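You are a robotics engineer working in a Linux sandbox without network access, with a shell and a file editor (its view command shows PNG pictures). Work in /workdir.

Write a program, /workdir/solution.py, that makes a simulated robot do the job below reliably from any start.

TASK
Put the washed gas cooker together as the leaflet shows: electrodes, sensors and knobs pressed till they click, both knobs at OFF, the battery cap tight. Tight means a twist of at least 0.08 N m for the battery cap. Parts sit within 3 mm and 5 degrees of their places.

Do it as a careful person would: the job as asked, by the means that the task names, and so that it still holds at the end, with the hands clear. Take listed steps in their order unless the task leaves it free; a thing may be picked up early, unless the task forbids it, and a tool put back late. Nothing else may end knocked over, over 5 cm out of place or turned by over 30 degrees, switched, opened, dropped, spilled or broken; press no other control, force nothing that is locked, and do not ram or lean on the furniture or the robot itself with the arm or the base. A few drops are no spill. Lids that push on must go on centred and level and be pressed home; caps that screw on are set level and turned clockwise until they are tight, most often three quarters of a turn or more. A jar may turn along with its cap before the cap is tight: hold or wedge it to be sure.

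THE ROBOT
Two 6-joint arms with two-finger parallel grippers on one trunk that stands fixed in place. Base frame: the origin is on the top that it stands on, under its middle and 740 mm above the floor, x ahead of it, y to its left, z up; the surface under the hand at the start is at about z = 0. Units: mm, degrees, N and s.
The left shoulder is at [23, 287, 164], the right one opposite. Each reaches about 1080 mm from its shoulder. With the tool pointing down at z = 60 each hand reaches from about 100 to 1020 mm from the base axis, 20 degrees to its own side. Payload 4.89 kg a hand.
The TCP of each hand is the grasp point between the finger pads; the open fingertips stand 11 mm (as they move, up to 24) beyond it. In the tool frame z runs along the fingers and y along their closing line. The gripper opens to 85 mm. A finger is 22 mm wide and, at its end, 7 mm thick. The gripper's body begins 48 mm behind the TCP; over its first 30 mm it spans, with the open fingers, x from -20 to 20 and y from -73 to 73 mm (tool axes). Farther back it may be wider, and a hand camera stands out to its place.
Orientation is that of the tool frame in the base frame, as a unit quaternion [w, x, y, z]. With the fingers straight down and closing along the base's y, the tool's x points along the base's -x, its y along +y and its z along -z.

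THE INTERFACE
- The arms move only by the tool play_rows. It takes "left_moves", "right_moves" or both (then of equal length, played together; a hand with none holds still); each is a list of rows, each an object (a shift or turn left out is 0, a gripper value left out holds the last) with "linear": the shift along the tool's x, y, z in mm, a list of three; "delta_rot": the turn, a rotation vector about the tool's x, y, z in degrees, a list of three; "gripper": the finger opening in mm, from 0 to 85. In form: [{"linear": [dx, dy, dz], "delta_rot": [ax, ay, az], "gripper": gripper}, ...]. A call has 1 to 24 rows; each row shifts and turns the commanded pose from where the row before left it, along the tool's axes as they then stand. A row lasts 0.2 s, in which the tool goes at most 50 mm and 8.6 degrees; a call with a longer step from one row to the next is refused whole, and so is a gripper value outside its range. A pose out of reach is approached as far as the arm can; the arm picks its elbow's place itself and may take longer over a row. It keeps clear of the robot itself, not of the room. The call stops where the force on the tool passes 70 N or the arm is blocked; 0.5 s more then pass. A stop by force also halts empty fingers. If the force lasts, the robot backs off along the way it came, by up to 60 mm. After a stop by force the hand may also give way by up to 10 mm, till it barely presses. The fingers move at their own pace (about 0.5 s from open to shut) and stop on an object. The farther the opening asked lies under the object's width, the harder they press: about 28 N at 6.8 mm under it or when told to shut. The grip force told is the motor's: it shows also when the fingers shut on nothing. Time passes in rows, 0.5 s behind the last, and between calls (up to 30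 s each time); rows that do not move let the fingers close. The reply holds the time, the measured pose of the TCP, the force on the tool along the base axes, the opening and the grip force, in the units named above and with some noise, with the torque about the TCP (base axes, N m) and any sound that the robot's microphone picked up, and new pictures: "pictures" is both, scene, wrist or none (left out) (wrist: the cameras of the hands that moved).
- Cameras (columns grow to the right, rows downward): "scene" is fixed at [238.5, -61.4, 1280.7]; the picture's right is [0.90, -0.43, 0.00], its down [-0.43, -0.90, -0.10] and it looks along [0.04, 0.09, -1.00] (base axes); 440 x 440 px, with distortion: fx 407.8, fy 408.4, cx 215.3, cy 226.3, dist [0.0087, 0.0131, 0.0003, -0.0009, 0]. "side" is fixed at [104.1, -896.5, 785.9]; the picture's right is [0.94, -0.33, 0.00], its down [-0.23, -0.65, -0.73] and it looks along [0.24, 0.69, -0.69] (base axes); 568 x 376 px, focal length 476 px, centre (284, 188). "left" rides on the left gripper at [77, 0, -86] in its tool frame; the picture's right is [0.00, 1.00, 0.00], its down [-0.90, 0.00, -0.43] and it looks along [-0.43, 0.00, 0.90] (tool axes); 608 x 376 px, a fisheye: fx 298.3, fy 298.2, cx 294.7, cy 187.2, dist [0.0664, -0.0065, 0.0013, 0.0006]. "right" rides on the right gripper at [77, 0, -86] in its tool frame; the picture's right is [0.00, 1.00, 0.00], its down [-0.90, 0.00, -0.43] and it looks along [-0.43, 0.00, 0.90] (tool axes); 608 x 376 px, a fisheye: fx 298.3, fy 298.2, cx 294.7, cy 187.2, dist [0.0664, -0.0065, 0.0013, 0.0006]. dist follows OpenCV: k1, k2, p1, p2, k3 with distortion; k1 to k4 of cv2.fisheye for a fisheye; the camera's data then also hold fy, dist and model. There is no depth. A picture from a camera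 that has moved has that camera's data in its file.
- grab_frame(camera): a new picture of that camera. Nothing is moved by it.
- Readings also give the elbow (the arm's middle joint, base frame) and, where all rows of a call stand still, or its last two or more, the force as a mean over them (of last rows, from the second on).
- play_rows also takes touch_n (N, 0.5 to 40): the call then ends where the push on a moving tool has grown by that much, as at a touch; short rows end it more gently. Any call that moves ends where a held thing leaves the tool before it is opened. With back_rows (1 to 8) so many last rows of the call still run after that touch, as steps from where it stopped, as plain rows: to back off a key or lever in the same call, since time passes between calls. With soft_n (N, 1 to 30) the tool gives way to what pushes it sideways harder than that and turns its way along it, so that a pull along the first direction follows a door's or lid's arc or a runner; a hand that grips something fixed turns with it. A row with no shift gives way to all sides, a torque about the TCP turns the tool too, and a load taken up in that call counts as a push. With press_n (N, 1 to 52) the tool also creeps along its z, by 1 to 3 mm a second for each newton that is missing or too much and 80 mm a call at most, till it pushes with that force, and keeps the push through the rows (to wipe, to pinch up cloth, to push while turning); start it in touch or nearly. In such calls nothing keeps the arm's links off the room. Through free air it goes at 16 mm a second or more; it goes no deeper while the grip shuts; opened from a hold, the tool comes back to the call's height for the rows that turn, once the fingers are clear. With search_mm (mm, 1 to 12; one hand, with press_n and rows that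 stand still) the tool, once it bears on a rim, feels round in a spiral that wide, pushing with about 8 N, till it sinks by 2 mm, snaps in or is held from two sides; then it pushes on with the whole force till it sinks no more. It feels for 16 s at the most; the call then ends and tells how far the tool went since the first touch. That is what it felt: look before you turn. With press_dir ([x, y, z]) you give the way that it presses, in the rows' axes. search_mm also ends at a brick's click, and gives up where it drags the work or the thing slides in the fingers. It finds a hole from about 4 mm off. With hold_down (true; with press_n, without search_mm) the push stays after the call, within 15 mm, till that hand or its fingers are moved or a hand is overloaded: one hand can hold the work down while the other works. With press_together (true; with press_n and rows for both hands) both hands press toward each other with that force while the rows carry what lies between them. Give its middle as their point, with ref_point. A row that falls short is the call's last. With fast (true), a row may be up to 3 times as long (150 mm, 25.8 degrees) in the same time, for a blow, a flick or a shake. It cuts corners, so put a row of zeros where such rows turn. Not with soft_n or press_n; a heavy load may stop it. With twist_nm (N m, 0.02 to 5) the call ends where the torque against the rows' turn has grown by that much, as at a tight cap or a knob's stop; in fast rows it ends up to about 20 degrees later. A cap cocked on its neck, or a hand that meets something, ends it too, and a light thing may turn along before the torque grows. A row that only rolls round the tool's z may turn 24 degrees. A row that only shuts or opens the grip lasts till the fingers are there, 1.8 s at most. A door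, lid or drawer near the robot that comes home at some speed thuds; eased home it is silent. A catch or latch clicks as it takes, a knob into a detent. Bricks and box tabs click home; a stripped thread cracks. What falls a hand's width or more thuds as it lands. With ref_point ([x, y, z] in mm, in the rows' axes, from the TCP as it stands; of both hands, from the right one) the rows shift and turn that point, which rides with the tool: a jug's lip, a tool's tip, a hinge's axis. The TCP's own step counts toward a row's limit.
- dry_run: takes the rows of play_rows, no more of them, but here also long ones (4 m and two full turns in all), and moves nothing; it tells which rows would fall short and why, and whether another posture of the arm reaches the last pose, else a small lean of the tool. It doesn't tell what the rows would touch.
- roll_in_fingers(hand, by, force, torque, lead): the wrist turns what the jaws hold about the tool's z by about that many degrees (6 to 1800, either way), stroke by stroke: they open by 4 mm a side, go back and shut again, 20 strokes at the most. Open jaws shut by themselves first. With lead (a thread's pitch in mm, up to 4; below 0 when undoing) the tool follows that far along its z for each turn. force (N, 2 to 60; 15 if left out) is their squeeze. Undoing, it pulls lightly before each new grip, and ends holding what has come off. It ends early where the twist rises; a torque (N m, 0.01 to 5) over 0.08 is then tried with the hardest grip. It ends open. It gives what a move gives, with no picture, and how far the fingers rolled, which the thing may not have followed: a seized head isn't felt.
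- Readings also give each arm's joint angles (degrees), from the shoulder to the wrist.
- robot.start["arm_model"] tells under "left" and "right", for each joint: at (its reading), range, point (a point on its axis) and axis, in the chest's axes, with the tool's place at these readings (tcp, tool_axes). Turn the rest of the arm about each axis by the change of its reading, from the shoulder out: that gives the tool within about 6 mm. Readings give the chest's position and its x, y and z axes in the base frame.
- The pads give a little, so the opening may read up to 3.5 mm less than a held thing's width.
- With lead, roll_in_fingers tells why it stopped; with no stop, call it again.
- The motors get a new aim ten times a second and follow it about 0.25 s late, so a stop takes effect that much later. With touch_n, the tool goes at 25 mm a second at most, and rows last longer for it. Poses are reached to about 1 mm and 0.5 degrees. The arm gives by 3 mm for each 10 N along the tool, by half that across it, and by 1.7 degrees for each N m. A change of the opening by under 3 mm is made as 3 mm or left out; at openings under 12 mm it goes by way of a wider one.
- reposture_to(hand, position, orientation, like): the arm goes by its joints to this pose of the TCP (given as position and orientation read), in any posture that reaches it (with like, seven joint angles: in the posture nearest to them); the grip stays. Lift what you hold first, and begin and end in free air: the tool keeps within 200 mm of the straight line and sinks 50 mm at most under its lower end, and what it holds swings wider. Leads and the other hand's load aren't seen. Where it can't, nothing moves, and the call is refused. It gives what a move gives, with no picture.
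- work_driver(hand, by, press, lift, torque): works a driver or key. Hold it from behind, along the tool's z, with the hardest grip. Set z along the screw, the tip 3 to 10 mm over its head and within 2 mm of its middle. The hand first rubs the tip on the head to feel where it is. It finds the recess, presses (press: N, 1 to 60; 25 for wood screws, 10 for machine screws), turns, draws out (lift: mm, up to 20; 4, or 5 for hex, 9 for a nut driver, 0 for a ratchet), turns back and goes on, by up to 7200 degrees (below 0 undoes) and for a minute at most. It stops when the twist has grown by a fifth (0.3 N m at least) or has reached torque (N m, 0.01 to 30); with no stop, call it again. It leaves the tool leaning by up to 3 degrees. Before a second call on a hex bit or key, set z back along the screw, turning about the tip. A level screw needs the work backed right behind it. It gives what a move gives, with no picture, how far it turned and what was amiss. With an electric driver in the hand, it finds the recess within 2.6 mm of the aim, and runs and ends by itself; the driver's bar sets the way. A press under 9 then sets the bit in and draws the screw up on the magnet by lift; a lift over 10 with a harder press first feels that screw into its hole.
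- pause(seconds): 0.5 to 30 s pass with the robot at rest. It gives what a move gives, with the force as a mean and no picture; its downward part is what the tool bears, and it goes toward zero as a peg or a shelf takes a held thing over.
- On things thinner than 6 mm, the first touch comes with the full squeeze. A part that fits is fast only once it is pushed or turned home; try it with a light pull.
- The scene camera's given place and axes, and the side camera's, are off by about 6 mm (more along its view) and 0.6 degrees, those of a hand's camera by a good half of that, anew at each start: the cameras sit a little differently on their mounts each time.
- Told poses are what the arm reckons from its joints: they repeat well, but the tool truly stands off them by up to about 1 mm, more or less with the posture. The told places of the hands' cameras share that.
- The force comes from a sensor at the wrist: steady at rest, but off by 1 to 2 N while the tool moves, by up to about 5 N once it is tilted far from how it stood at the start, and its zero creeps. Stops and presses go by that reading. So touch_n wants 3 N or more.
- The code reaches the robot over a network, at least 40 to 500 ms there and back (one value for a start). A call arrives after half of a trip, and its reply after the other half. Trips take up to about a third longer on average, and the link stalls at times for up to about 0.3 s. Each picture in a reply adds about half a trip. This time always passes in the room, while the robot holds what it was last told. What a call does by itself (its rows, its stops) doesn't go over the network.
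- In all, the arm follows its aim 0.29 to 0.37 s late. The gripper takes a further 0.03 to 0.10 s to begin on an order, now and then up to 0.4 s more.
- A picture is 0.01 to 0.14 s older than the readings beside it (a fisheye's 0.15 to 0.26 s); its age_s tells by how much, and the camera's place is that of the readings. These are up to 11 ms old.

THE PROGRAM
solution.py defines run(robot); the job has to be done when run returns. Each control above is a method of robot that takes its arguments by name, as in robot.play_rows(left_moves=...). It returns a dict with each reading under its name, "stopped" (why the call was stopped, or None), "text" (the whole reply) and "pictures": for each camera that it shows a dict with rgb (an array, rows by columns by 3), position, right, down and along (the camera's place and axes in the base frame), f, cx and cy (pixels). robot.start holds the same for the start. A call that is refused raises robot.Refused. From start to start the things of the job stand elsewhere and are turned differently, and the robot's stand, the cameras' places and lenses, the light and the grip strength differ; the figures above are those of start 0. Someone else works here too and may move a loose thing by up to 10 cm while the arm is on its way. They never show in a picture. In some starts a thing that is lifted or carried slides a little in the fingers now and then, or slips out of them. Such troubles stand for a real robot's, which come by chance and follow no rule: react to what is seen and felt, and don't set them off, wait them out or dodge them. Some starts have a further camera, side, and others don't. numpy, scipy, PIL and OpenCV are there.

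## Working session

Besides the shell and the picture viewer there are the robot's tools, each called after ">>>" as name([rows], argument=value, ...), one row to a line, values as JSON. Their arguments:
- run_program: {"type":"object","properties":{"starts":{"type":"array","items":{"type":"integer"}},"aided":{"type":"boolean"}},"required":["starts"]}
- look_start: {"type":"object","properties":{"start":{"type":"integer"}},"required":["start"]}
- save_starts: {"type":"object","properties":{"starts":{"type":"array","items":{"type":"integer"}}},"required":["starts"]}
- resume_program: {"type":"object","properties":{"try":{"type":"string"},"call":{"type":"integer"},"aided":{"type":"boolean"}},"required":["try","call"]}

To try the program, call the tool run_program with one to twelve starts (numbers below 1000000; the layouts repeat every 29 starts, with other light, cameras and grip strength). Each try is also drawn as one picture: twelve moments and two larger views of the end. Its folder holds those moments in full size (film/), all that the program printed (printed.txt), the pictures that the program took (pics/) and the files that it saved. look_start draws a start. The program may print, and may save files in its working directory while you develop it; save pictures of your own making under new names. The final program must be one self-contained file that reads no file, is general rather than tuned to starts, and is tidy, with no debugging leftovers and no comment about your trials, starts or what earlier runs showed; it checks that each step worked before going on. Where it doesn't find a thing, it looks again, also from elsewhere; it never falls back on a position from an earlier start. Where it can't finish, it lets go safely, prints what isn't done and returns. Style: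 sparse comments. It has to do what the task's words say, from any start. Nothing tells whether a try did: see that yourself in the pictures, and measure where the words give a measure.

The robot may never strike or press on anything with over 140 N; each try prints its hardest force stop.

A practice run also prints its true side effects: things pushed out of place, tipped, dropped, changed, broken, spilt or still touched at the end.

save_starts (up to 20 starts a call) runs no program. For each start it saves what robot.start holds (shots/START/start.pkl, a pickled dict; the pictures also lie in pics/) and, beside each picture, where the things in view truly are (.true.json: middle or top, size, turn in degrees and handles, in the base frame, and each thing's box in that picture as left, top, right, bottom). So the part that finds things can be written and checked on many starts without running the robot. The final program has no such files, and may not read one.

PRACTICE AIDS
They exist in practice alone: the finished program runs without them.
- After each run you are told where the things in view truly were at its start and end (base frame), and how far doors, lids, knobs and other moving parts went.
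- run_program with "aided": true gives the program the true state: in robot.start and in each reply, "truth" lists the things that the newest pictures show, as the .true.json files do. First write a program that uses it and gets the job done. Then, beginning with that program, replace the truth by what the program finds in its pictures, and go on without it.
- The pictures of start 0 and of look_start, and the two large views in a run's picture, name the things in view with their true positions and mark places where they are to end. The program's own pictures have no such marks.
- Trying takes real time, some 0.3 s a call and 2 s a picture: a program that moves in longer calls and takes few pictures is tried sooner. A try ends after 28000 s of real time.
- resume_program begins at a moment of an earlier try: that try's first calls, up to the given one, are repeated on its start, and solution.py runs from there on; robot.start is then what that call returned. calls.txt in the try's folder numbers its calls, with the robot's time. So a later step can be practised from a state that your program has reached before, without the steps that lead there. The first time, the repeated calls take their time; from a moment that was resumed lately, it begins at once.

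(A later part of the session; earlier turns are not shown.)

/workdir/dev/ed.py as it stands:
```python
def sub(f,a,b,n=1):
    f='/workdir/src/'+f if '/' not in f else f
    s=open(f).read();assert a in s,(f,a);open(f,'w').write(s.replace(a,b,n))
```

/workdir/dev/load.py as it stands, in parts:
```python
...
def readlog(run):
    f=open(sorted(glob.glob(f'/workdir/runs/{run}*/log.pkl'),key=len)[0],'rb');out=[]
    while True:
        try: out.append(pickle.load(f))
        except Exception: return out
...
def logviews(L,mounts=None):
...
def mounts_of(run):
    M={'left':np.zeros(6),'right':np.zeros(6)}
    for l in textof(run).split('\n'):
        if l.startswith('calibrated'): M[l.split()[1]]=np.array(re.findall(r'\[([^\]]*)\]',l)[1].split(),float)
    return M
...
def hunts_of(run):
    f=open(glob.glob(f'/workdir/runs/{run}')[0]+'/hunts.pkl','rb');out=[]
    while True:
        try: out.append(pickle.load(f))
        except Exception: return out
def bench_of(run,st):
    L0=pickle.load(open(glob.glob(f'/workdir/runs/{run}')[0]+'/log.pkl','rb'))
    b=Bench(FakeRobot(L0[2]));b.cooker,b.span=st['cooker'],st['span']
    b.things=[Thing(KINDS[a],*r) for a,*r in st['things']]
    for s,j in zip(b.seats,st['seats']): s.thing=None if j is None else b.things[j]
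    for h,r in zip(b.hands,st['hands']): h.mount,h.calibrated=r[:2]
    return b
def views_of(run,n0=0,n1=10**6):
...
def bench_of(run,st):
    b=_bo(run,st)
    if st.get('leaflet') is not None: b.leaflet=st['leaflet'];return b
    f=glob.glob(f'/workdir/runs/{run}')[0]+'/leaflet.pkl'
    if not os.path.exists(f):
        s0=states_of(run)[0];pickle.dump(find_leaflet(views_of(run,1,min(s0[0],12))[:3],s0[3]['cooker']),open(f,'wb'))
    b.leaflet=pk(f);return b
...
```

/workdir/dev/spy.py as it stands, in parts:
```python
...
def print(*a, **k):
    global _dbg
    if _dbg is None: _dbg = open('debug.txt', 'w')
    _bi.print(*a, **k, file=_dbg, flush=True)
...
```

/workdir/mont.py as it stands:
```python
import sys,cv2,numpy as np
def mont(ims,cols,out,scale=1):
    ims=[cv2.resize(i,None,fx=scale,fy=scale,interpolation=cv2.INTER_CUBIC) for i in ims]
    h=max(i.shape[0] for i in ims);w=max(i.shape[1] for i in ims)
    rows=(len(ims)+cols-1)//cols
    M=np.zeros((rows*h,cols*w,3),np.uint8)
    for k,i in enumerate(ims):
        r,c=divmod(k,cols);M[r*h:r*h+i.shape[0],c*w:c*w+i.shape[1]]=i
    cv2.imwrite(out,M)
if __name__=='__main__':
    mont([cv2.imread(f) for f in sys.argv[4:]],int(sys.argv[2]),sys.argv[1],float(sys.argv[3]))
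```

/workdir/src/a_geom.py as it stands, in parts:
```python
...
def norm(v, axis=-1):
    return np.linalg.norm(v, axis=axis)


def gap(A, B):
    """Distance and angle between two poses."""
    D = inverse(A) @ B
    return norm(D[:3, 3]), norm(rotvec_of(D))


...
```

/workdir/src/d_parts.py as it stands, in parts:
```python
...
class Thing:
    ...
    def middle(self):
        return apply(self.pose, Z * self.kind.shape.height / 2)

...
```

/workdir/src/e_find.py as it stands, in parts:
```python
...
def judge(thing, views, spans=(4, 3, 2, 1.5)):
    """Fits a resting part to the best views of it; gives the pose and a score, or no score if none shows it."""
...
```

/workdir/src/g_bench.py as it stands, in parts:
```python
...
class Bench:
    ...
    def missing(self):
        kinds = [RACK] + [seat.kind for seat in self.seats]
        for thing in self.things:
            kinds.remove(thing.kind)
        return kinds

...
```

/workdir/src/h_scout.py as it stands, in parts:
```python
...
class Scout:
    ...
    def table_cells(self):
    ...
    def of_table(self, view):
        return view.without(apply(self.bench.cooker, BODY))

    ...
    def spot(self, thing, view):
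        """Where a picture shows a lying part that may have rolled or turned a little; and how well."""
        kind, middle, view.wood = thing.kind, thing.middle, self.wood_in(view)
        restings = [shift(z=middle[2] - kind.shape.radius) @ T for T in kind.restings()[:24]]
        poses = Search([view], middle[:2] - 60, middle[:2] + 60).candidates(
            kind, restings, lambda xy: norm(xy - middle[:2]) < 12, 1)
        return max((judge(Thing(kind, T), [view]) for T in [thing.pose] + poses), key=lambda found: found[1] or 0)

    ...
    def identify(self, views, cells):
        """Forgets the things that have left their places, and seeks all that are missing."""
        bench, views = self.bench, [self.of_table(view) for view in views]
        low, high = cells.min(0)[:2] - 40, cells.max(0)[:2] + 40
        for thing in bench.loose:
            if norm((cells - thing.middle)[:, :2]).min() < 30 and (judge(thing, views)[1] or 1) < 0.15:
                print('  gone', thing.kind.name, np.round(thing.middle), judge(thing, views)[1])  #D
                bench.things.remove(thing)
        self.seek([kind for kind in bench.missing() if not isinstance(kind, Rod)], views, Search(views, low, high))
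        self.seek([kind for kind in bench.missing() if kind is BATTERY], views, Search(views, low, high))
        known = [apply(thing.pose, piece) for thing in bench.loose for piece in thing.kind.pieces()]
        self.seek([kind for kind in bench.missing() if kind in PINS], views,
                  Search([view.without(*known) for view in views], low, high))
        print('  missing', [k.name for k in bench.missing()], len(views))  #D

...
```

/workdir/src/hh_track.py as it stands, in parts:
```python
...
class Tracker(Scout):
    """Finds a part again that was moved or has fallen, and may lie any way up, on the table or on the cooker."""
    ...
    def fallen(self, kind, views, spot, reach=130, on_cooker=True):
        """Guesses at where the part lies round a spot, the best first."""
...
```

View /tmp/a.png

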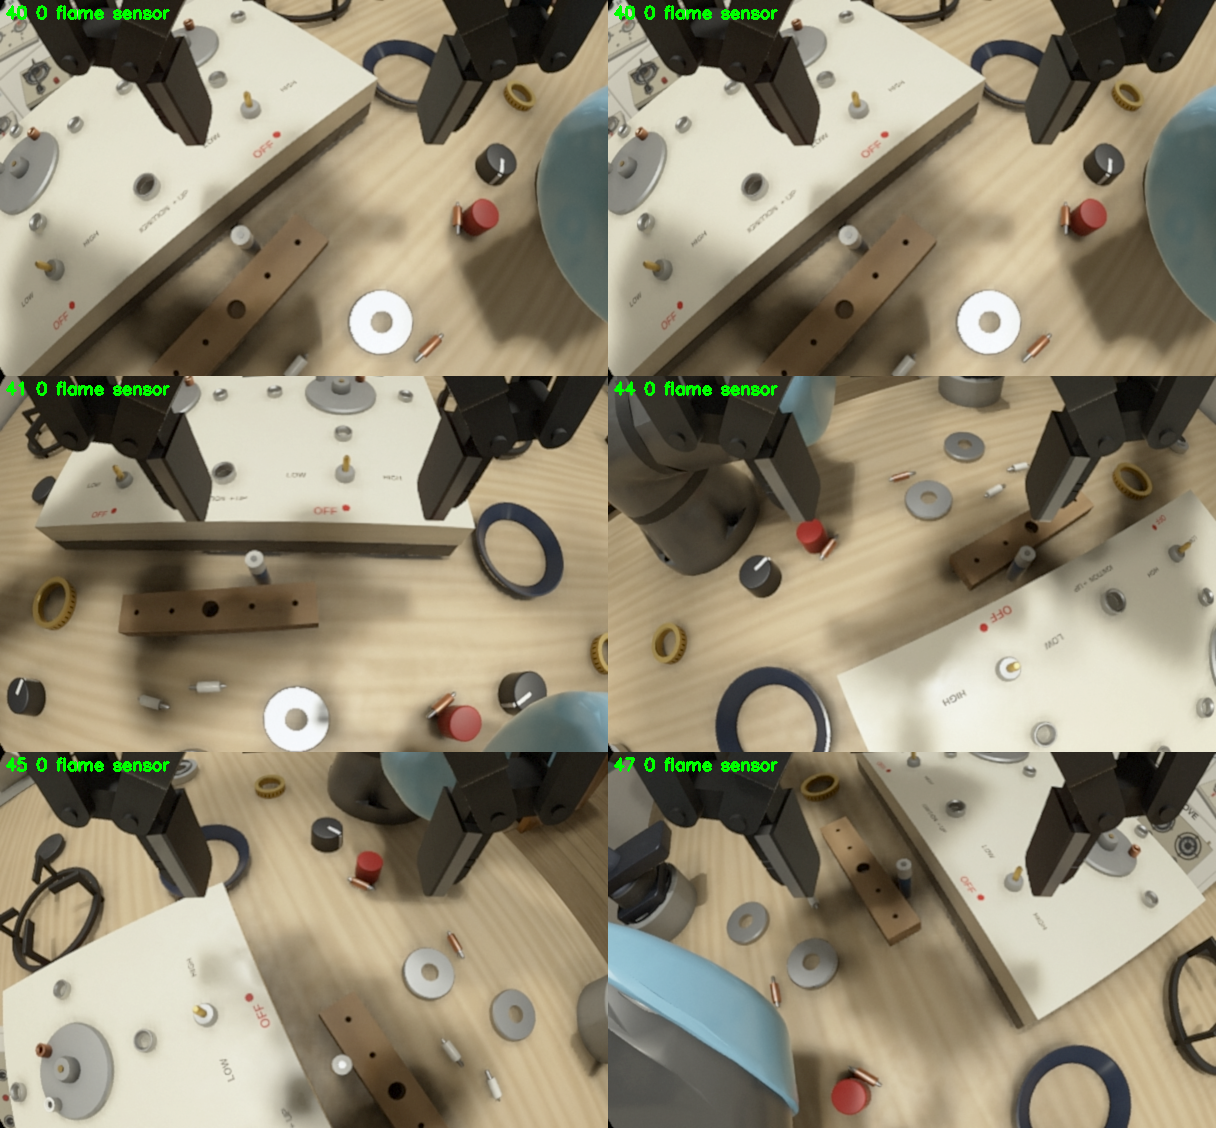

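```bash
cd /workdir && sed -n 80,200p dev/load.py; cat src/e_find.py
```

```text
    own=np.concatenate([near[:,:8],hand.arm.column[None]],1)
    return f'q={q.round()} hand {c[i]:.1f} ball {tb[i].round()} at {hb[0,i,:3].round(1)} links {room.clearance(links)[0]:.0f} own {ball_gap(hb,own)[0]-22:.0f} {ball_gap(far[:,5:],own)[0]-20:.0f} {ball_gap(hb[:,1:4],far[:,:9])[0]-12:.0f}'
def truth_of(s):
    out={}
    for f in sorted(glob.glob(f'/workdir/shots/{s%29}/**/*.true.json',recursive=True)):
        d=json.load(open(f));d=d if isinstance(d,list) else d.get('things',d)
        for t in d: out[(t['name'],tuple(t['centre']))]=t
    return list(out.values())
def true_cooker(s):
    t=[t for t in truth_of(s) if 'cooker' in t['name']][0]
    return upright(*t['centre'][:2],61.4,wrap(t['yaw']+90,180))@shift(x=-7.7)
def startviews(st):
    rdg=dict(st);fr=FakeRobot(st);H={s:Hand(fr,s,rdg) for s in('left','right')};H['left'].other,H['right'].other=H['right'],H['left']
    vs=[H[s].view(st) for s in H]
    for c in('scene','side'):
        if c in st['pictures']:
            v=View(st['pictures'][c]);v.hide_robot(np.vstack([h.balls() for h in H.values()]));vs.append(v)
    return vs
def survey_data(run):
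    d=glob.glob(f'/workdir/runs/{run}')[0];L=readlog(run);st=pk(d+'/state.pkl')
    V=logviews(L,{s:st[s][1] for s in st});C=[st[s][0] for s in st][-1]
    return [v for v in V if v.n>0],C
def data(s):
    C,D=pk(f'/workdir/data/{s}.pkl');V=[]
    for d in D:
        v=View.__new__(View);v.__dict__.update(d);v.rgb=v.rgb.astype(np.float32);V.append(v)
    return C,V
def datasets(): return sorted(int(os.path.basename(f)[:-4]) for f in glob.glob('/workdir/data/*.pkl'))
KINDS={k.name:k for k in {s.kind for s in seats()}}
def kind_of(n): return KINDS.get({'ignition battery':'battery','white spark electrode':'spark electrode','copper flame sensor':'flame sensor'}.get(n,n))
def mosaic(C,V,pitch=1.0,low=None,high=None,z=3):
    ch=Chart(low or (0,C[1,3]-620),high or (780,C[1,3]+620),pitch);best=np.zeros(ch.xy.shape[:2]);im=np.zeros(best.shape+(3,))
    for v in V:
        v=v.without(apply(C,BODY));rgb,free=ch.picture(v,z);q=free*1000./norm(ch.points(5)-v.eye);q[q<1000/520]=0
        m=q>best;im[m]=rgb[m];best[m]=q[m]
    return ch,bgr(im.astype(np.uint8))
def offline_bench(s,C):
    b=Bench(FakeRobot(pk(f'/workdir/shots/{s%29}/start.pkl')));b.cooker=C
    for h in b.hands: h.calibrated=True
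    return b
import re
def textof(run):
    d=glob.glob(f'/workdir/runs/{run}')[0];return open(d+'/debug.txt' if os.path.exists(d+'/debug.txt') else d+'/printed.txt').read()
def mounts_of(run):
    M={'left':np.zeros(6),'right':np.zeros(6)}
    for l in textof(run).split('\n'):
        if l.startswith('calibrated'): M[l.split()[1]]=np.array(re.findall(r'\[([^\]]*)\]',l)[1].split(),float)
    return M
def grid(ims,n,f='/tmp/a.png'):
    ims=list(ims)
    while len(ims)%n: ims.append(ims[0]*0)
    cv2.imwrite(f,np.vstack([np.hstack(ims[i:i+n]) for i in range(0,len(ims),n)]))
def label(im,t): cv2.putText(im,t,(5,18),0,.55,(0,255,0),2);return im
KINDS['rack']=RACK
def bench_from_log(run):
    tx=textof(run).split('\n');s=int(run.split('start')[1]);C=true_cooker(s);b=offline_bench(s,C)
    for l in tx:
        if l.startswith('=='): break
        if l.startswith('  found'):
            k=KINDS[l[8:l.index('[')].strip()];m=np.array(re.findall(r'\[([^\]]*)\]',l)[0].split(),float);a=float(l.split(']')[1].split()[0])
            T=upright(*m,a)@shift(-k.shape.height/2)@LYING if isinstance(k,Rod) and m[2]<15 else upright(*m[:2],round(m[2]-k.shape.height/2)*(isinstance(k,Rod)),a)
            b.add(Thing(k,T))
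    return b
def why(b,hand,T,w,thing,landing=True):
    q=hand.arm.joints(T)
    if q is None: return 'no ik'
    room=b.room(hand,thing,True);tb=hand_balls(w);near,far,hb=hand.arm.balls(q,tb)
    c=[room.clearance(hb[:,i:i+1],landing)[0] if tb[i,3]>0 or i%4==0 else 99 for i in range(len(tb))];i=int(np.argmin(c))
    links=np.concatenate([near,far],1);links[:,2:,3]+=8;links[:,:4,2]+=90
    own=np.concatenate([near[:,:8],hand.arm.column[None]],1)
    return f'q={q.round()} hand {c[i]:.1f} ball {tb[i].round()} at {hb[0,i,:3].round(1)} links {room.clearance(links)[0]:.0f} own {ball_gap(hb,own)[0]-22:.0f} {ball_gap(far[:,5:],own)[0]-20:.0f} {ball_gap(hb[:,1:4],far[:,:9])[0]-12:.0f}'
def best_why(b,thing,holds,poses,n=3):
    for hand in b.hands:
        room=b.room(hand,thing,True);rows=[]
        for h in holds:
            for P in poses:
                q=hand.arm.joints(P@h.pose)
                if q is not None: rows.append((arm_clearance(hand.arm,q[None],np.vstack([hand_balls(h.width),hand_balls(h.opening)[4:]]),room,True)[0],h,P))
        for c,h,P in sorted(rows,key=lambda r:-r[0])[:n]: print('  ',hand.side,round(c,1),'cost',round(h.cost,1),why(b,hand,P@h.pose,h.opening,thing))
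def states_of(run):
    f=open(glob.glob(f'/workdir/runs/{run}')[0]+'/states.pkl','rb');out=[]
    while True:
        try: out.append(pickle.load(f))
        except Exception: return out
def recalibrate(run,L=None):
    # mounts for logs, with the present camera model
    d=glob.glob(f'/workdir/runs/{run}')[0]
    if os.path.exists(d+'/mounts.pkl'): return pk(d+'/mounts.pkl')
    V=[v for v in logviews(L or readlog(run)) if v.n>0];C=states_of(run)[0][3]['cooker'];M={}
    for s in('left','right'):
        vs=[v for v in V if v.side==s][:3]
        def prepare(x):
            for v in vs: v.remount(x[4:])
        x,met,seen=fit(vs,cooker_edges,lambda x:C@upright(*x[:4]),np.zeros(10),(5,5,.4,2,3,3,4,.4,.4,.4),(10,8,6,4,3,2,2,1.5),prepare)
        M[s]=x[4:];print(s,x.round(2),round(met,2))
    pickle.dump(M,open(d+'/mounts.pkl','wb'));return M
def hold_from_log(kind,line,lying):
    cost=float(line.split(']')[1].split()[0]);rv=np.array(re.findall(r'\[([^\]]*)\]',line)[1].split(),float)
    z=frame(rotvec=rv)[:3,:3]
    hs=kind.holds(Thing(kind,LYING if lying else shift()))
    hs=[h for h in hs if abs(h.cost-cost)<.06]
    return hs[0] if lying else min(hs,key=lambda h:norm(h.pose[2,:3]-z[2]))
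def inhand_views(run):
    L=readlog(run);V={v.n:v for v in logviews(L,recalibrate(run,L))};tx=textof(run).split('\n');out=[]
    for l in tx:
        if l.startswith('=='): n0=int(l.split('#')[1].split()[0]);kind=KINDS[' '.join(l.split('#')[0].split()[2:-1])];first=True
        if l.startswith('  plan'): pl=l
        if l.startswith('  in hand') and first:
            first=False;m=np.array(re.findall(r'\[([^\]]*)\]',pl)[0].split(),float)
            h=hold_from_log(kind,pl,isinstance(kind,Rod) and m[2]<12)
            v=V[sorted(k for k in V if k>n0 and abs(V[k].width-h.width)<2.5)[0]];out.append((kind,h,v))
    return out
def bench_at(run,k=-1):
    n,t,i,st=states_of(run)[k];L0=pickle.load(open(glob.glob(f'/workdir/runs/{run}')[0]+'/log.pkl','rb'))
    b=Bench(FakeRobot(L0[2]));b.cooker,b.span=st['cooker'],st['span']
    b.things=[Thing(KINDS[a],*r) for a,*r in st['things']]
    for s,j in zip(b.seats,st['seats']): s.thing=None if j is None else b.things[j]
    for h,r in zip(b.hands,st['hands']): h.mount,h.calibrated=r[:2]
    return b,b.seats[i]
def hunts_of(run):
    f=open(glob.glob(f'/workdir/runs/{run}')[0]+'/hunts.pkl','rb');out=[]


# ---------------------------------------------------------------- finding things

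class Chart:
    """A patch of the table as a grid: rows along x, columns along y."""

    def __init__(self, low, high, pitch):
        self.pitch = pitch
        axes = (np.arange(a, b, pitch).astype(np.float32) for a, b in zip(low, high))
        self.xy = np.stack(np.meshgrid(*axes, indexing='ij'), -1)

    def points(self, z, window=np.s_[:, :]):
        return np.insert(self.xy[window], 2, z, -1)

    def picture(self, view, z, window=np.s_[:, :]):
        """What a view shows on a level plane, and where it is not hidden."""
        uv = view.project(self.points(z, window))
        return sample(view.rgb, uv), cv2.erode(sample(view.free, uv), np.ones((5, 5), np.uint8))

    def stamp(self, points, values, size):
        """A correlation kernel that holds the values at the points."""
        half = int(size / self.pitch) + 2
        kernel = np.zeros((2 * half + 1, 2 * half + 1), np.float32)
        np.add.at(kernel, tuple((points[:, :2] / self.pitch + half).round().astype(int).T), values)
        return kernel


def correlate(image, kernel):
    return cv2.filter2D(image.astype(np.float32), -1, kernel, borderType=cv2.BORDER_CONSTANT)


def slopes(image, blur):
    image = cv2.GaussianBlur(image, (0, 0), blur)
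    return np.stack([cv2.Sobel(image, cv2.CV_32F, 0, 1), cv2.Sobel(image, cv2.CV_32F, 1, 0)]) / 8


def find_cooker(views, low, high, pitch):
    """Seeks the pale plate with its two burner discs; gives its pose."""
    chart = Chart(np.array(low) - 230, np.array(high) + 230, pitch)
    outline = np.vstack([segment(a, b, 3) for a, b in zip(PLATE, np.roll(PLATE, -1, 0))])
    rims = np.vstack([circle(b.disc.radius, 0, b.centre[:2]) for b in BURNERS])
    inward, warmer, seen = 0, 0, 0
    for view in views:
        rgb, free = chart.picture(view, PLATE_HEIGHT)
        pale, warm = slopes(np.log(rgb[..., 2] + 10), 1.2), slopes(hue_of(rgb).sum(-1), 1.2)
        inward, warmer = (total + free * g / (norm(g, 0) + soft)
                          for total, g, soft in ((inward, pale, 0.03), (warmer, warm, 0.015)))
        seen = seen + free
    inward, warmer = (total / np.maximum(seen, 1) ** 0.5 for total in (inward, warmer))
    best, edge = (-1, None), int(230 / pitch)
    for yaw in np.arange(-16, 16.1, 2):
        score = 0
        for field, edges, sign in ((inward, outline, 1), (warmer, outline, -1), (warmer, rims, -1)):
            edges = moved(turn(Z, yaw), edges)
            normals = sign * np.cross(Z, edges[:, 3:]) / len(edges) / 3
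            score = score + sum(correlate(field[i], chart.stamp(edges, normals[:, i], 250)) for i in (0, 1))
        score = score[edge:-edge, edge:-edge]
        if score.max() > best[0]:
            spot = chart.xy[edge:-edge, edge:-edge].reshape(-1, 2)[score.argmax()]
            best = score.max(), upright(*spot, PLATE_HEIGHT, yaw)
    return best[1]


def find_leaflet(views, cooker):
    """The foot of the leaflet that leans back behind the cooker: where the pictures agree best on its print."""
    page = apply(turn(Y, -60), Chart((50, -190), (230, 190), 2.5).points(0))
    views = [view.without(apply(cooker, BODY)) for view in views]

    def accord(T):
        prints = []
        for view in views:
            uv = view.project(apply(T, page))
            grey = sample(view.rgb, uv).mean(-1)
            detail = cv2.GaussianBlur(grey, (0, 0), 1) - cv2.GaussianBlur(grey, (0, 0), 3)
            prints.append(sample(view.free, uv) * detail / (np.abs(detail) + 5))
        return np.square(sum(prints)).sum() - np.square(prints).sum()

    x, y = cooker[:2, 3]
    rough = max((upright(x + d, y, 0, yaw) for d in range(156, 200, 4) for yaw in (-2, 0, 2)), key=accord)
    return max((rough @ upright(d, 0, 0, yaw) for d in range(-3, 4) for yaw in (-1.4, -0.7, 0, 0.7, 1.4)), key=accord)


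def sharpness(eye, points):
    return np.interp(norm(points - eye), (120, 330, 440), (3, 1, 0))


class Search:
    """Seeks parts in a patch of the table, in several views at once."""
    BORDER = 50

    def __init__(self, views, low, high, planes=PLANES):
        self.views, self.planes = views, planes
        self.charts = {pitch: Chart(low, high, pitch) for pitch in (1, 2)}
        self.fields = {}

    def field(self, z, pitch):
        """Edge directions on a level plane, as cosine and sine of the doubled angle; off-plane edges fade."""
        if (z, pitch) not in self.fields:
            chart = self.charts[pitch]
            total = np.zeros((3, *chart.xy.shape[:2]), np.float32)
            for view in self.views:
                first, last = ((view.eye[:2] + d - chart.xy[0, 0]) // pitch for d in (-310, 310))
                window = tuple(slice(int(max(a, 0)), int(max(b, 0))) for a, b in zip(first, last))
                if chart.xy[window].size:
                    rgb, free = chart.picture(view, z, window)
                    tones = np.dstack([np.log(rgb.mean(-1) + 10), hue_of(rgb) * np.float32(2)])
                    a, b = slopes(tones, 0.8)
                    strength = (a * a + b * b).sum(-1) + 0.05 ** 2
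                    weight = free * sharpness(view.eye, chart.points(z, window))
                    total[:, *window] += weight * np.stack([(a * a - b * b).sum(-1), (2 * a * b).sum(-1), strength]) / strength
            self.fields[z, pitch] = [np.pad(part / (total[2] + 0.15), self.BORDER) for part in total[:2]]
        return self.fields[z, pitch]

    def match(self, kind, T, pitch):
        """How well the outline of a part in the attitude T meets the edges, all over the chart."""
        edges = moved(T, kind.outline(apply(inverse(T), 1e4 * Z)))
        a, b = edges[:, 3], edges[:, 4]
        weights = np.column_stack([b * b - a * a, -2 * a * b]) / (a * a + b * b).sum()
        levels = self.planes[np.abs(edges[:, 2:3] - self.planes).argmin(1)]
        rows, columns = self.charts[pitch].xy.shape[:2]
        score = np.zeros((rows, columns), np.float32)
        for (i, j), z, pair in zip((edges[:, :2] / pitch + self.BORDER).round().astype(int), levels, weights):
            for field, weight in zip(self.field(z, pitch), pair):
                cv2.scaleAdd(field[i:i + rows, j:j + columns], weight, score, score)
        return score

    def candidates(self, kind, restings, allowed, count):
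        """The poses at which a part, resting in one of the given ways, matches best. allowed maps xy to a mask, or
        to one for each resting."""
        pitch = 1 if kind.shape.radius < 10 else 2
        xy = self.charts[pitch].xy
        best, which = np.zeros(xy.shape[:2], np.float32), np.zeros(xy.shape[:2], int)
        for index, (T, mask) in enumerate(zip(restings, np.broadcast_to(allowed(xy), (len(restings), *best.shape)))):
            score = self.match(kind, T, pitch) * mask if mask.any() else 0
            which[score > best] = index
            best = np.maximum(score, best)
        poses = []
        while len(poses) < count and best.any():
            i, j = map(int, np.unravel_index(best.argmax(), best.shape))
            poses.append(shift(*xy[i, j]) @ restings[which[i, j]])
            cv2.circle(best, (j, i), int(np.clip(kind.shape.radius, 12, 20) / pitch), 0, -1)
        return poses


def tone_of(view, points):
    points = points[view.shows(points)]
    if len(points) < 4:
        return np.full(3, np.nan)
    rgb = sample(view.rgb, view.project(points))
    return np.median(np.column_stack([hue_of(rgb), np.log(rgb.mean(1) + 10)]), 0)


def colour_match(kind, T, view):
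    """How well a part's colours suit its kind, taken against the wood round it or else the table's usual tone."""
    middle = apply(T, Z * kind.shape.height / 2)
    floor = PLATE_HEIGHT * (middle[2] > PLATE_HEIGHT)
    grounds = [tone_of(view, circle(max(kind.shape.radius, 12) + 10, floor, middle[:2], 32)[:, :3])]
    if view.wood is not None:
        grounds += [view.wood, np.r_[view.wood[:2], grounds[0][2] - 0.3]]
    misfits = [(tone_of(view, apply(T, points)) - grounds - COLOURS[colour][0]) / COLOURS[colour][1]
               for colour, points in kind.patches(apply(inverse(T), view.eye), 50 < tilt_of(T) < 130)]
    return np.nan_to_num(np.exp(-0.75 * np.mean(np.square(misfits), (0, 2)))).max()


def stem_contrast(view, T):
    """How much the end of a lying pin's stem stands out. Its other end is shorter, and would leave this spot bare."""
    def across(heights):
        spots = np.array([[(0, y, z) for y in np.arange(-6, 6.1, 0.75)] for z in heights])
        rgb = sample(view.rgb, view.project(apply(T, spots))).mean(0)
        tones = np.column_stack([3 * hue_of(rgb), np.log(rgb.mean(1) + 10)])
        return tones - np.linspace(tones[:3].mean(0), tones[-3:].mean(0), len(tones))

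    stem, beyond = across((1, 1.8, 2.6, 3.4)), across((-3, -2.2, -1.4))
    return min(norm(stem)[6:11].mean(), norm((stem - beyond)[7:10].mean(0)))


def best_views(thing, views, count, least=0.4, share=0.3):
    probes = apply(thing.pose, thing.kind.hull())
    worth = [sharpness(v.eye, thing.middle) * max(v.shows(probes).mean() - least, 0) for v in views]
    return [views[i] for i in np.argsort(worth)[::-1][:count] if worth[i] > share * max(worth)]


def judge(thing, views, spans=(4, 3, 2, 1.5)):
    """Fits a resting part to the best views of it; gives the pose and a score, or no score if none shows it."""
    kind, T, views = thing.kind, thing.pose, best_views(thing, views, 3)
    if not views:
        return T, None
    middle, results = shift(*thing.middle), []
    for start in [T, T @ kind.reversal] if thing.lying else [T]:
        def pose_of(x):
            return middle @ upright(x[0], x[1], 0, x[2]) @ inverse(middle) @ start

        x, met, _ = fit(views, thing.edges, pose_of, np.zeros(3),
                        (3, 3, 8 if thing.lying or not kind.round else 0.001), spans)
        colours = [colour_match(kind, pose_of(x), view) for view in views]
        score = met * ((max(colours) + np.mean(colours)) / 2) ** 0.5
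        stem = np.mean([stem_contrast(view, pose_of(x)) for view in views]) if kind in PINS else 0
        results.append((score + stem, pose_of(x), score))
    judge.last = [r[0] for r in results], met, colours  #D
    return max(results, key=lambda result: result[0])[1:]


def line_up_knob(view, T):
    """Turns a knob's pose so that its x lies along the white line; also tells how well the line was seen."""
    guesses = [T @ turn(Z, angle) @ shift(9, aside, 24) for angle in range(0, 360, 3) for aside in range(-3, 4)]
    spots = np.array([(x, y, 0) for x in range(-6, 7, 2) for y in (-3.2, -1.1, 1.1, 3.2)])
    rgb = sample(view.rgb, view.project(np.array([apply(guess, spots) for guess in guesses])))
    light = np.log(rgb.mean(-1) + 10).reshape(len(guesses), -1, 4)
    middle = guesses[np.minimum(light[..., 1] - light[..., 0], light[..., 2] - light[..., 3]).sum(1).argmax()]
    sides = np.vstack([segment((-6.5, y, 0), (6.5, y, 0), 0.5) for y in (-2, 2)])
    middle, met, seen = refine([view], lambda eye: sides, middle, (0, 2, 3, 0, 0, 30), (4, 3, 2, 1.5, 1.5, 1.5))
    return T @ turn(Z, heading_of((inverse(T) @ middle)[:3, 0])), met * seen
```

```bash
cd /workdir && sed -n 200,260p dev/load.py; cat > dev/t81.py <<'E'
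import sys; sys.path.insert(0,'/workdir/dev')
from load import *
np.set_printoptions(suppress=True,linewidth=200,precision=2)
run='026_start155'
H=hunts_of(run);n,what,kn,spot,count,st=H[0];print(n,what,kn,spot,count)
L,V=views_of(run) if False else (None,None)
L=readlog(run);V=logviews(L,mounts_of(run))
b=bench_of(run,st);s=Tracker(b)
vs=[v for v in V if 37<v.n<=43];print([v.n for v in vs])
vt=[s.of_table(v) for v in vs]
for t in b.loose:
    if norm(t.middle-spot)<190:
        T,sc=judge(t,vt);T2,sc2=judge(t,vt,(14,10,7,4,3,2,1.5));print(t.kind.name,t.middle,t.score,sc,(T-t.pose)[:3,3],sc2,(T2-t.pose)[:3,3])
E
python3 dev/t81.py
```

```text
    f=open(glob.glob(f'/workdir/runs/{run}')[0]+'/hunts.pkl','rb');out=[]
    while True:
        try: out.append(pickle.load(f))
        except Exception: return out
def bench_of(run,st):
    L0=pickle.load(open(glob.glob(f'/workdir/runs/{run}')[0]+'/log.pkl','rb'))
    b=Bench(FakeRobot(L0[2]));b.cooker,b.span=st['cooker'],st['span']
    b.things=[Thing(KINDS[a],*r) for a,*r in st['things']]
    for s,j in zip(b.seats,st['seats']): s.thing=None if j is None else b.things[j]
    for h,r in zip(b.hands,st['hands']): h.mount,h.calibrated=r[:2]
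    return b
def views_of(run,n0=0,n1=10**6):
    st=states_of(run)[0][3];M={s:h[0] for s,h in zip(('left','right'),st['hands'])}
    f=open(glob.glob(f'/workdir/runs/{run}')[0]+'/log.pkl','rb');L=[]
    while len(L)<=n1:
        try: e=pickle.load(f)
        except Exception: break
        if 0<len(L)<n0: e[2]['pictures']={}
        L.append(e)
    return [v for v in logviews(L,M) if v.n>=max(n0,1)]
def crop(v,p,half=(80,60),scale=2,text=''):
    return label(overlay(v,frame(p),np.zeros((1,3)),scale,half),text or str(v.n))
def show(ims,n):
    if os.path.exists('/tmp/a.png'): os.remove('/tmp/a.png')
    grid(ims,n)
_starts={}
def hunt(name):
    h=pk(glob.glob(f'/workdir/hunts/{name}*')[0]);V=[]
    for d in h['views']:
        v=View.__new__(View);v.__dict__.update(d);v.rgb=v.rgb.astype(np.float32);V.append(v)
    h['views']=V;h['bench']=bench_of(h['run'],h['state']);h['k']=KINDS[h['kind']];return h

_bo=bench_of
def bench_of(run,st):
    b=_bo(run,st)
    if st.get('leaflet') is not None: b.leaflet=st['leaflet'];return b
    f=glob.glob(f'/workdir/runs/{run}')[0]+'/leaflet.pkl'
    if not os.path.exists(f):
        s0=states_of(run)[0];pickle.dump(find_leaflet(views_of(run,1,min(s0[0],12))[:3],s0[3]['cooker']),open(f,'wb'))
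    b.leaflet=pk(f);return b
def job_of(b):
    job=Job.__new__(Job);job.bench=b;job.scout=Tracker(b);job.planner=Planner(b)
    for hd in b.hands: hd.readings[hd.side+'_joint angles']=np.insert(PARKED,2,0)
    return job
47 examine flame sensor [ 266.72 -221.28    4.4 ] 4
[40, 41, 42]
rack [258.81 -92.3    9.  ] 0.7862717299087465 0.7952664648396756 [0.29 0.25 0.  ] 0.7953138114884034 [0.29 0.25 0.  ]
small spill ring [ 322.48 -398.05    7.1 ] 0.6396039731981896 0.6595822754122436 [-0.1  -0.56  0.  ] 0.6595648122177201 [-0.11 -0.57  0.  ]
knob bezel [ 171.92 -165.84    4.05] 0.630880317424296 0.5996103807089116 [0.04 0.48 0.  ] 0.5917517958294085 [0.06 0.48 0.  ]
gas knob [ 177.44 -361.66   11.85] 0.7575643175912053 0.8270180551353065 [ 0.77 -0.06  0.  ] 0.8283899969665072 [ 0.78 -0.06  0.  ]
battery cap [ 168.94 -290.95   11.9 ] 0.8903099698732031 0.26872216032458907 [-0.63 -0.38  0.  ] 0.7514678833254614 [-6.72 -4.65  0.  ]
battery [ 290.55 -133.58   25.  ] 0.5678188270917298 0.5503683995327918 [-0.03  0.14  0.  ] 0.5492979326906491 [-0.02  0.14  0.  ]
flame sensor [ 127.13 -176.14    4.4 ] 0.7676154881255249 0.4524779186585681 [ 0.06 -0.22  0.  ] 0.34241747931410155 [-1.86 -0.19  0.  ]
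spark electrode [194.66 -91.4    4.4 ] 0.6528339045282127 0.726900656578492 [0.16 0.1  0.  ] 0.7270167669820409 [0.16 0.11 0.  ]
```

```bash
cd /workdir && python3 - <<'E'
import sys; sys.path.insert(0,'dev')
from ed import sub
sub('src/h_scout.py','''        """Forgets the things that have left their places, and seeks all that are missing."""''','''        """Follows the things that were nudged, forgets those that have left, and seeks all that are missing."""''')
sub('src/h_scout.py','''            if norm((cells - thing.middle)[:, :2]).min() < 30 and (judge(thing, views)[1] or 1) < 0.15:
                print('  gone', thing.kind.name, np.round(thing.middle), judge(thing, views)[1])  #D
                bench.things.remove(thing)
''','''            score = judge(thing, views)[1] if norm((cells - thing.middle)[:, :2]).min() < 30 else None
            if score is not None and score < self.SURE:
                T, better = judge(thing, views, (14, 10, 7, 4, 3, 2, 1.5))
                print('  nudged?', thing.kind.name, np.round(thing.middle), round(score, 2), round(better, 2), np.round(gap(T, thing.pose)))  #D
                if better > max(score + 0.2, self.SURE):
                    thing.pose = T
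                elif score < 0.15:
                    bench.things.remove(thing)
''')
E
cat > dev/t81.py <<'E'
import sys; sys.path.insert(0,'/workdir/dev')
from load import *
np.set_printoptions(suppress=True,linewidth=200,precision=2)
run='026_start155'
H=hunts_of(run);n,what,kn,spot,count,st=H[0];print(n,what,kn,spot,count)
V=views_of(run,38,47)
b=bench_of(run,st);s=Tracker(b)
vs=[v for v in V if 37<v.n<=43];print([v.n for v in vs])
cells=s.table_cells();cells=cells[norm(cells[:,:2]-spot[:2])<150]
s.identify(vs,cells)
vs=[v for v in V if 43<v.n<=47]
b.things=[t for t in b.things if not(t.kind is SENSOR and t.middle[1]<-250)]
s.fallen(SENSOR,vs,spot[:2])
E
python3 dev/t81.py
```

```text
47 examine flame sensor [ 266.72 -221.28    4.4 ] 4
[40, 41, 42]
  nudged? battery cap [ 169. -291.   12.] 0.25 0.76 [8. 0.]
  found flame sensor [ 179. -283.    4.] -63 0.47
  missing [] 3
  fallen? [ 177. -284.    4.] tilt 90 0.62 [ 0.69  2.4   0.74 -1.01 -3.84  0.    0.42]
  fallen? [ 177. -284.    4.] tilt 90 0.62 [ 0.68  2.4   0.74 -1.27 -3.79  0.    0.41]
  fallen? [ 180. -287.   13.] tilt 46 0.32 [0.4  2.22 0.52 0.57 3.24 0.   0.32]
```

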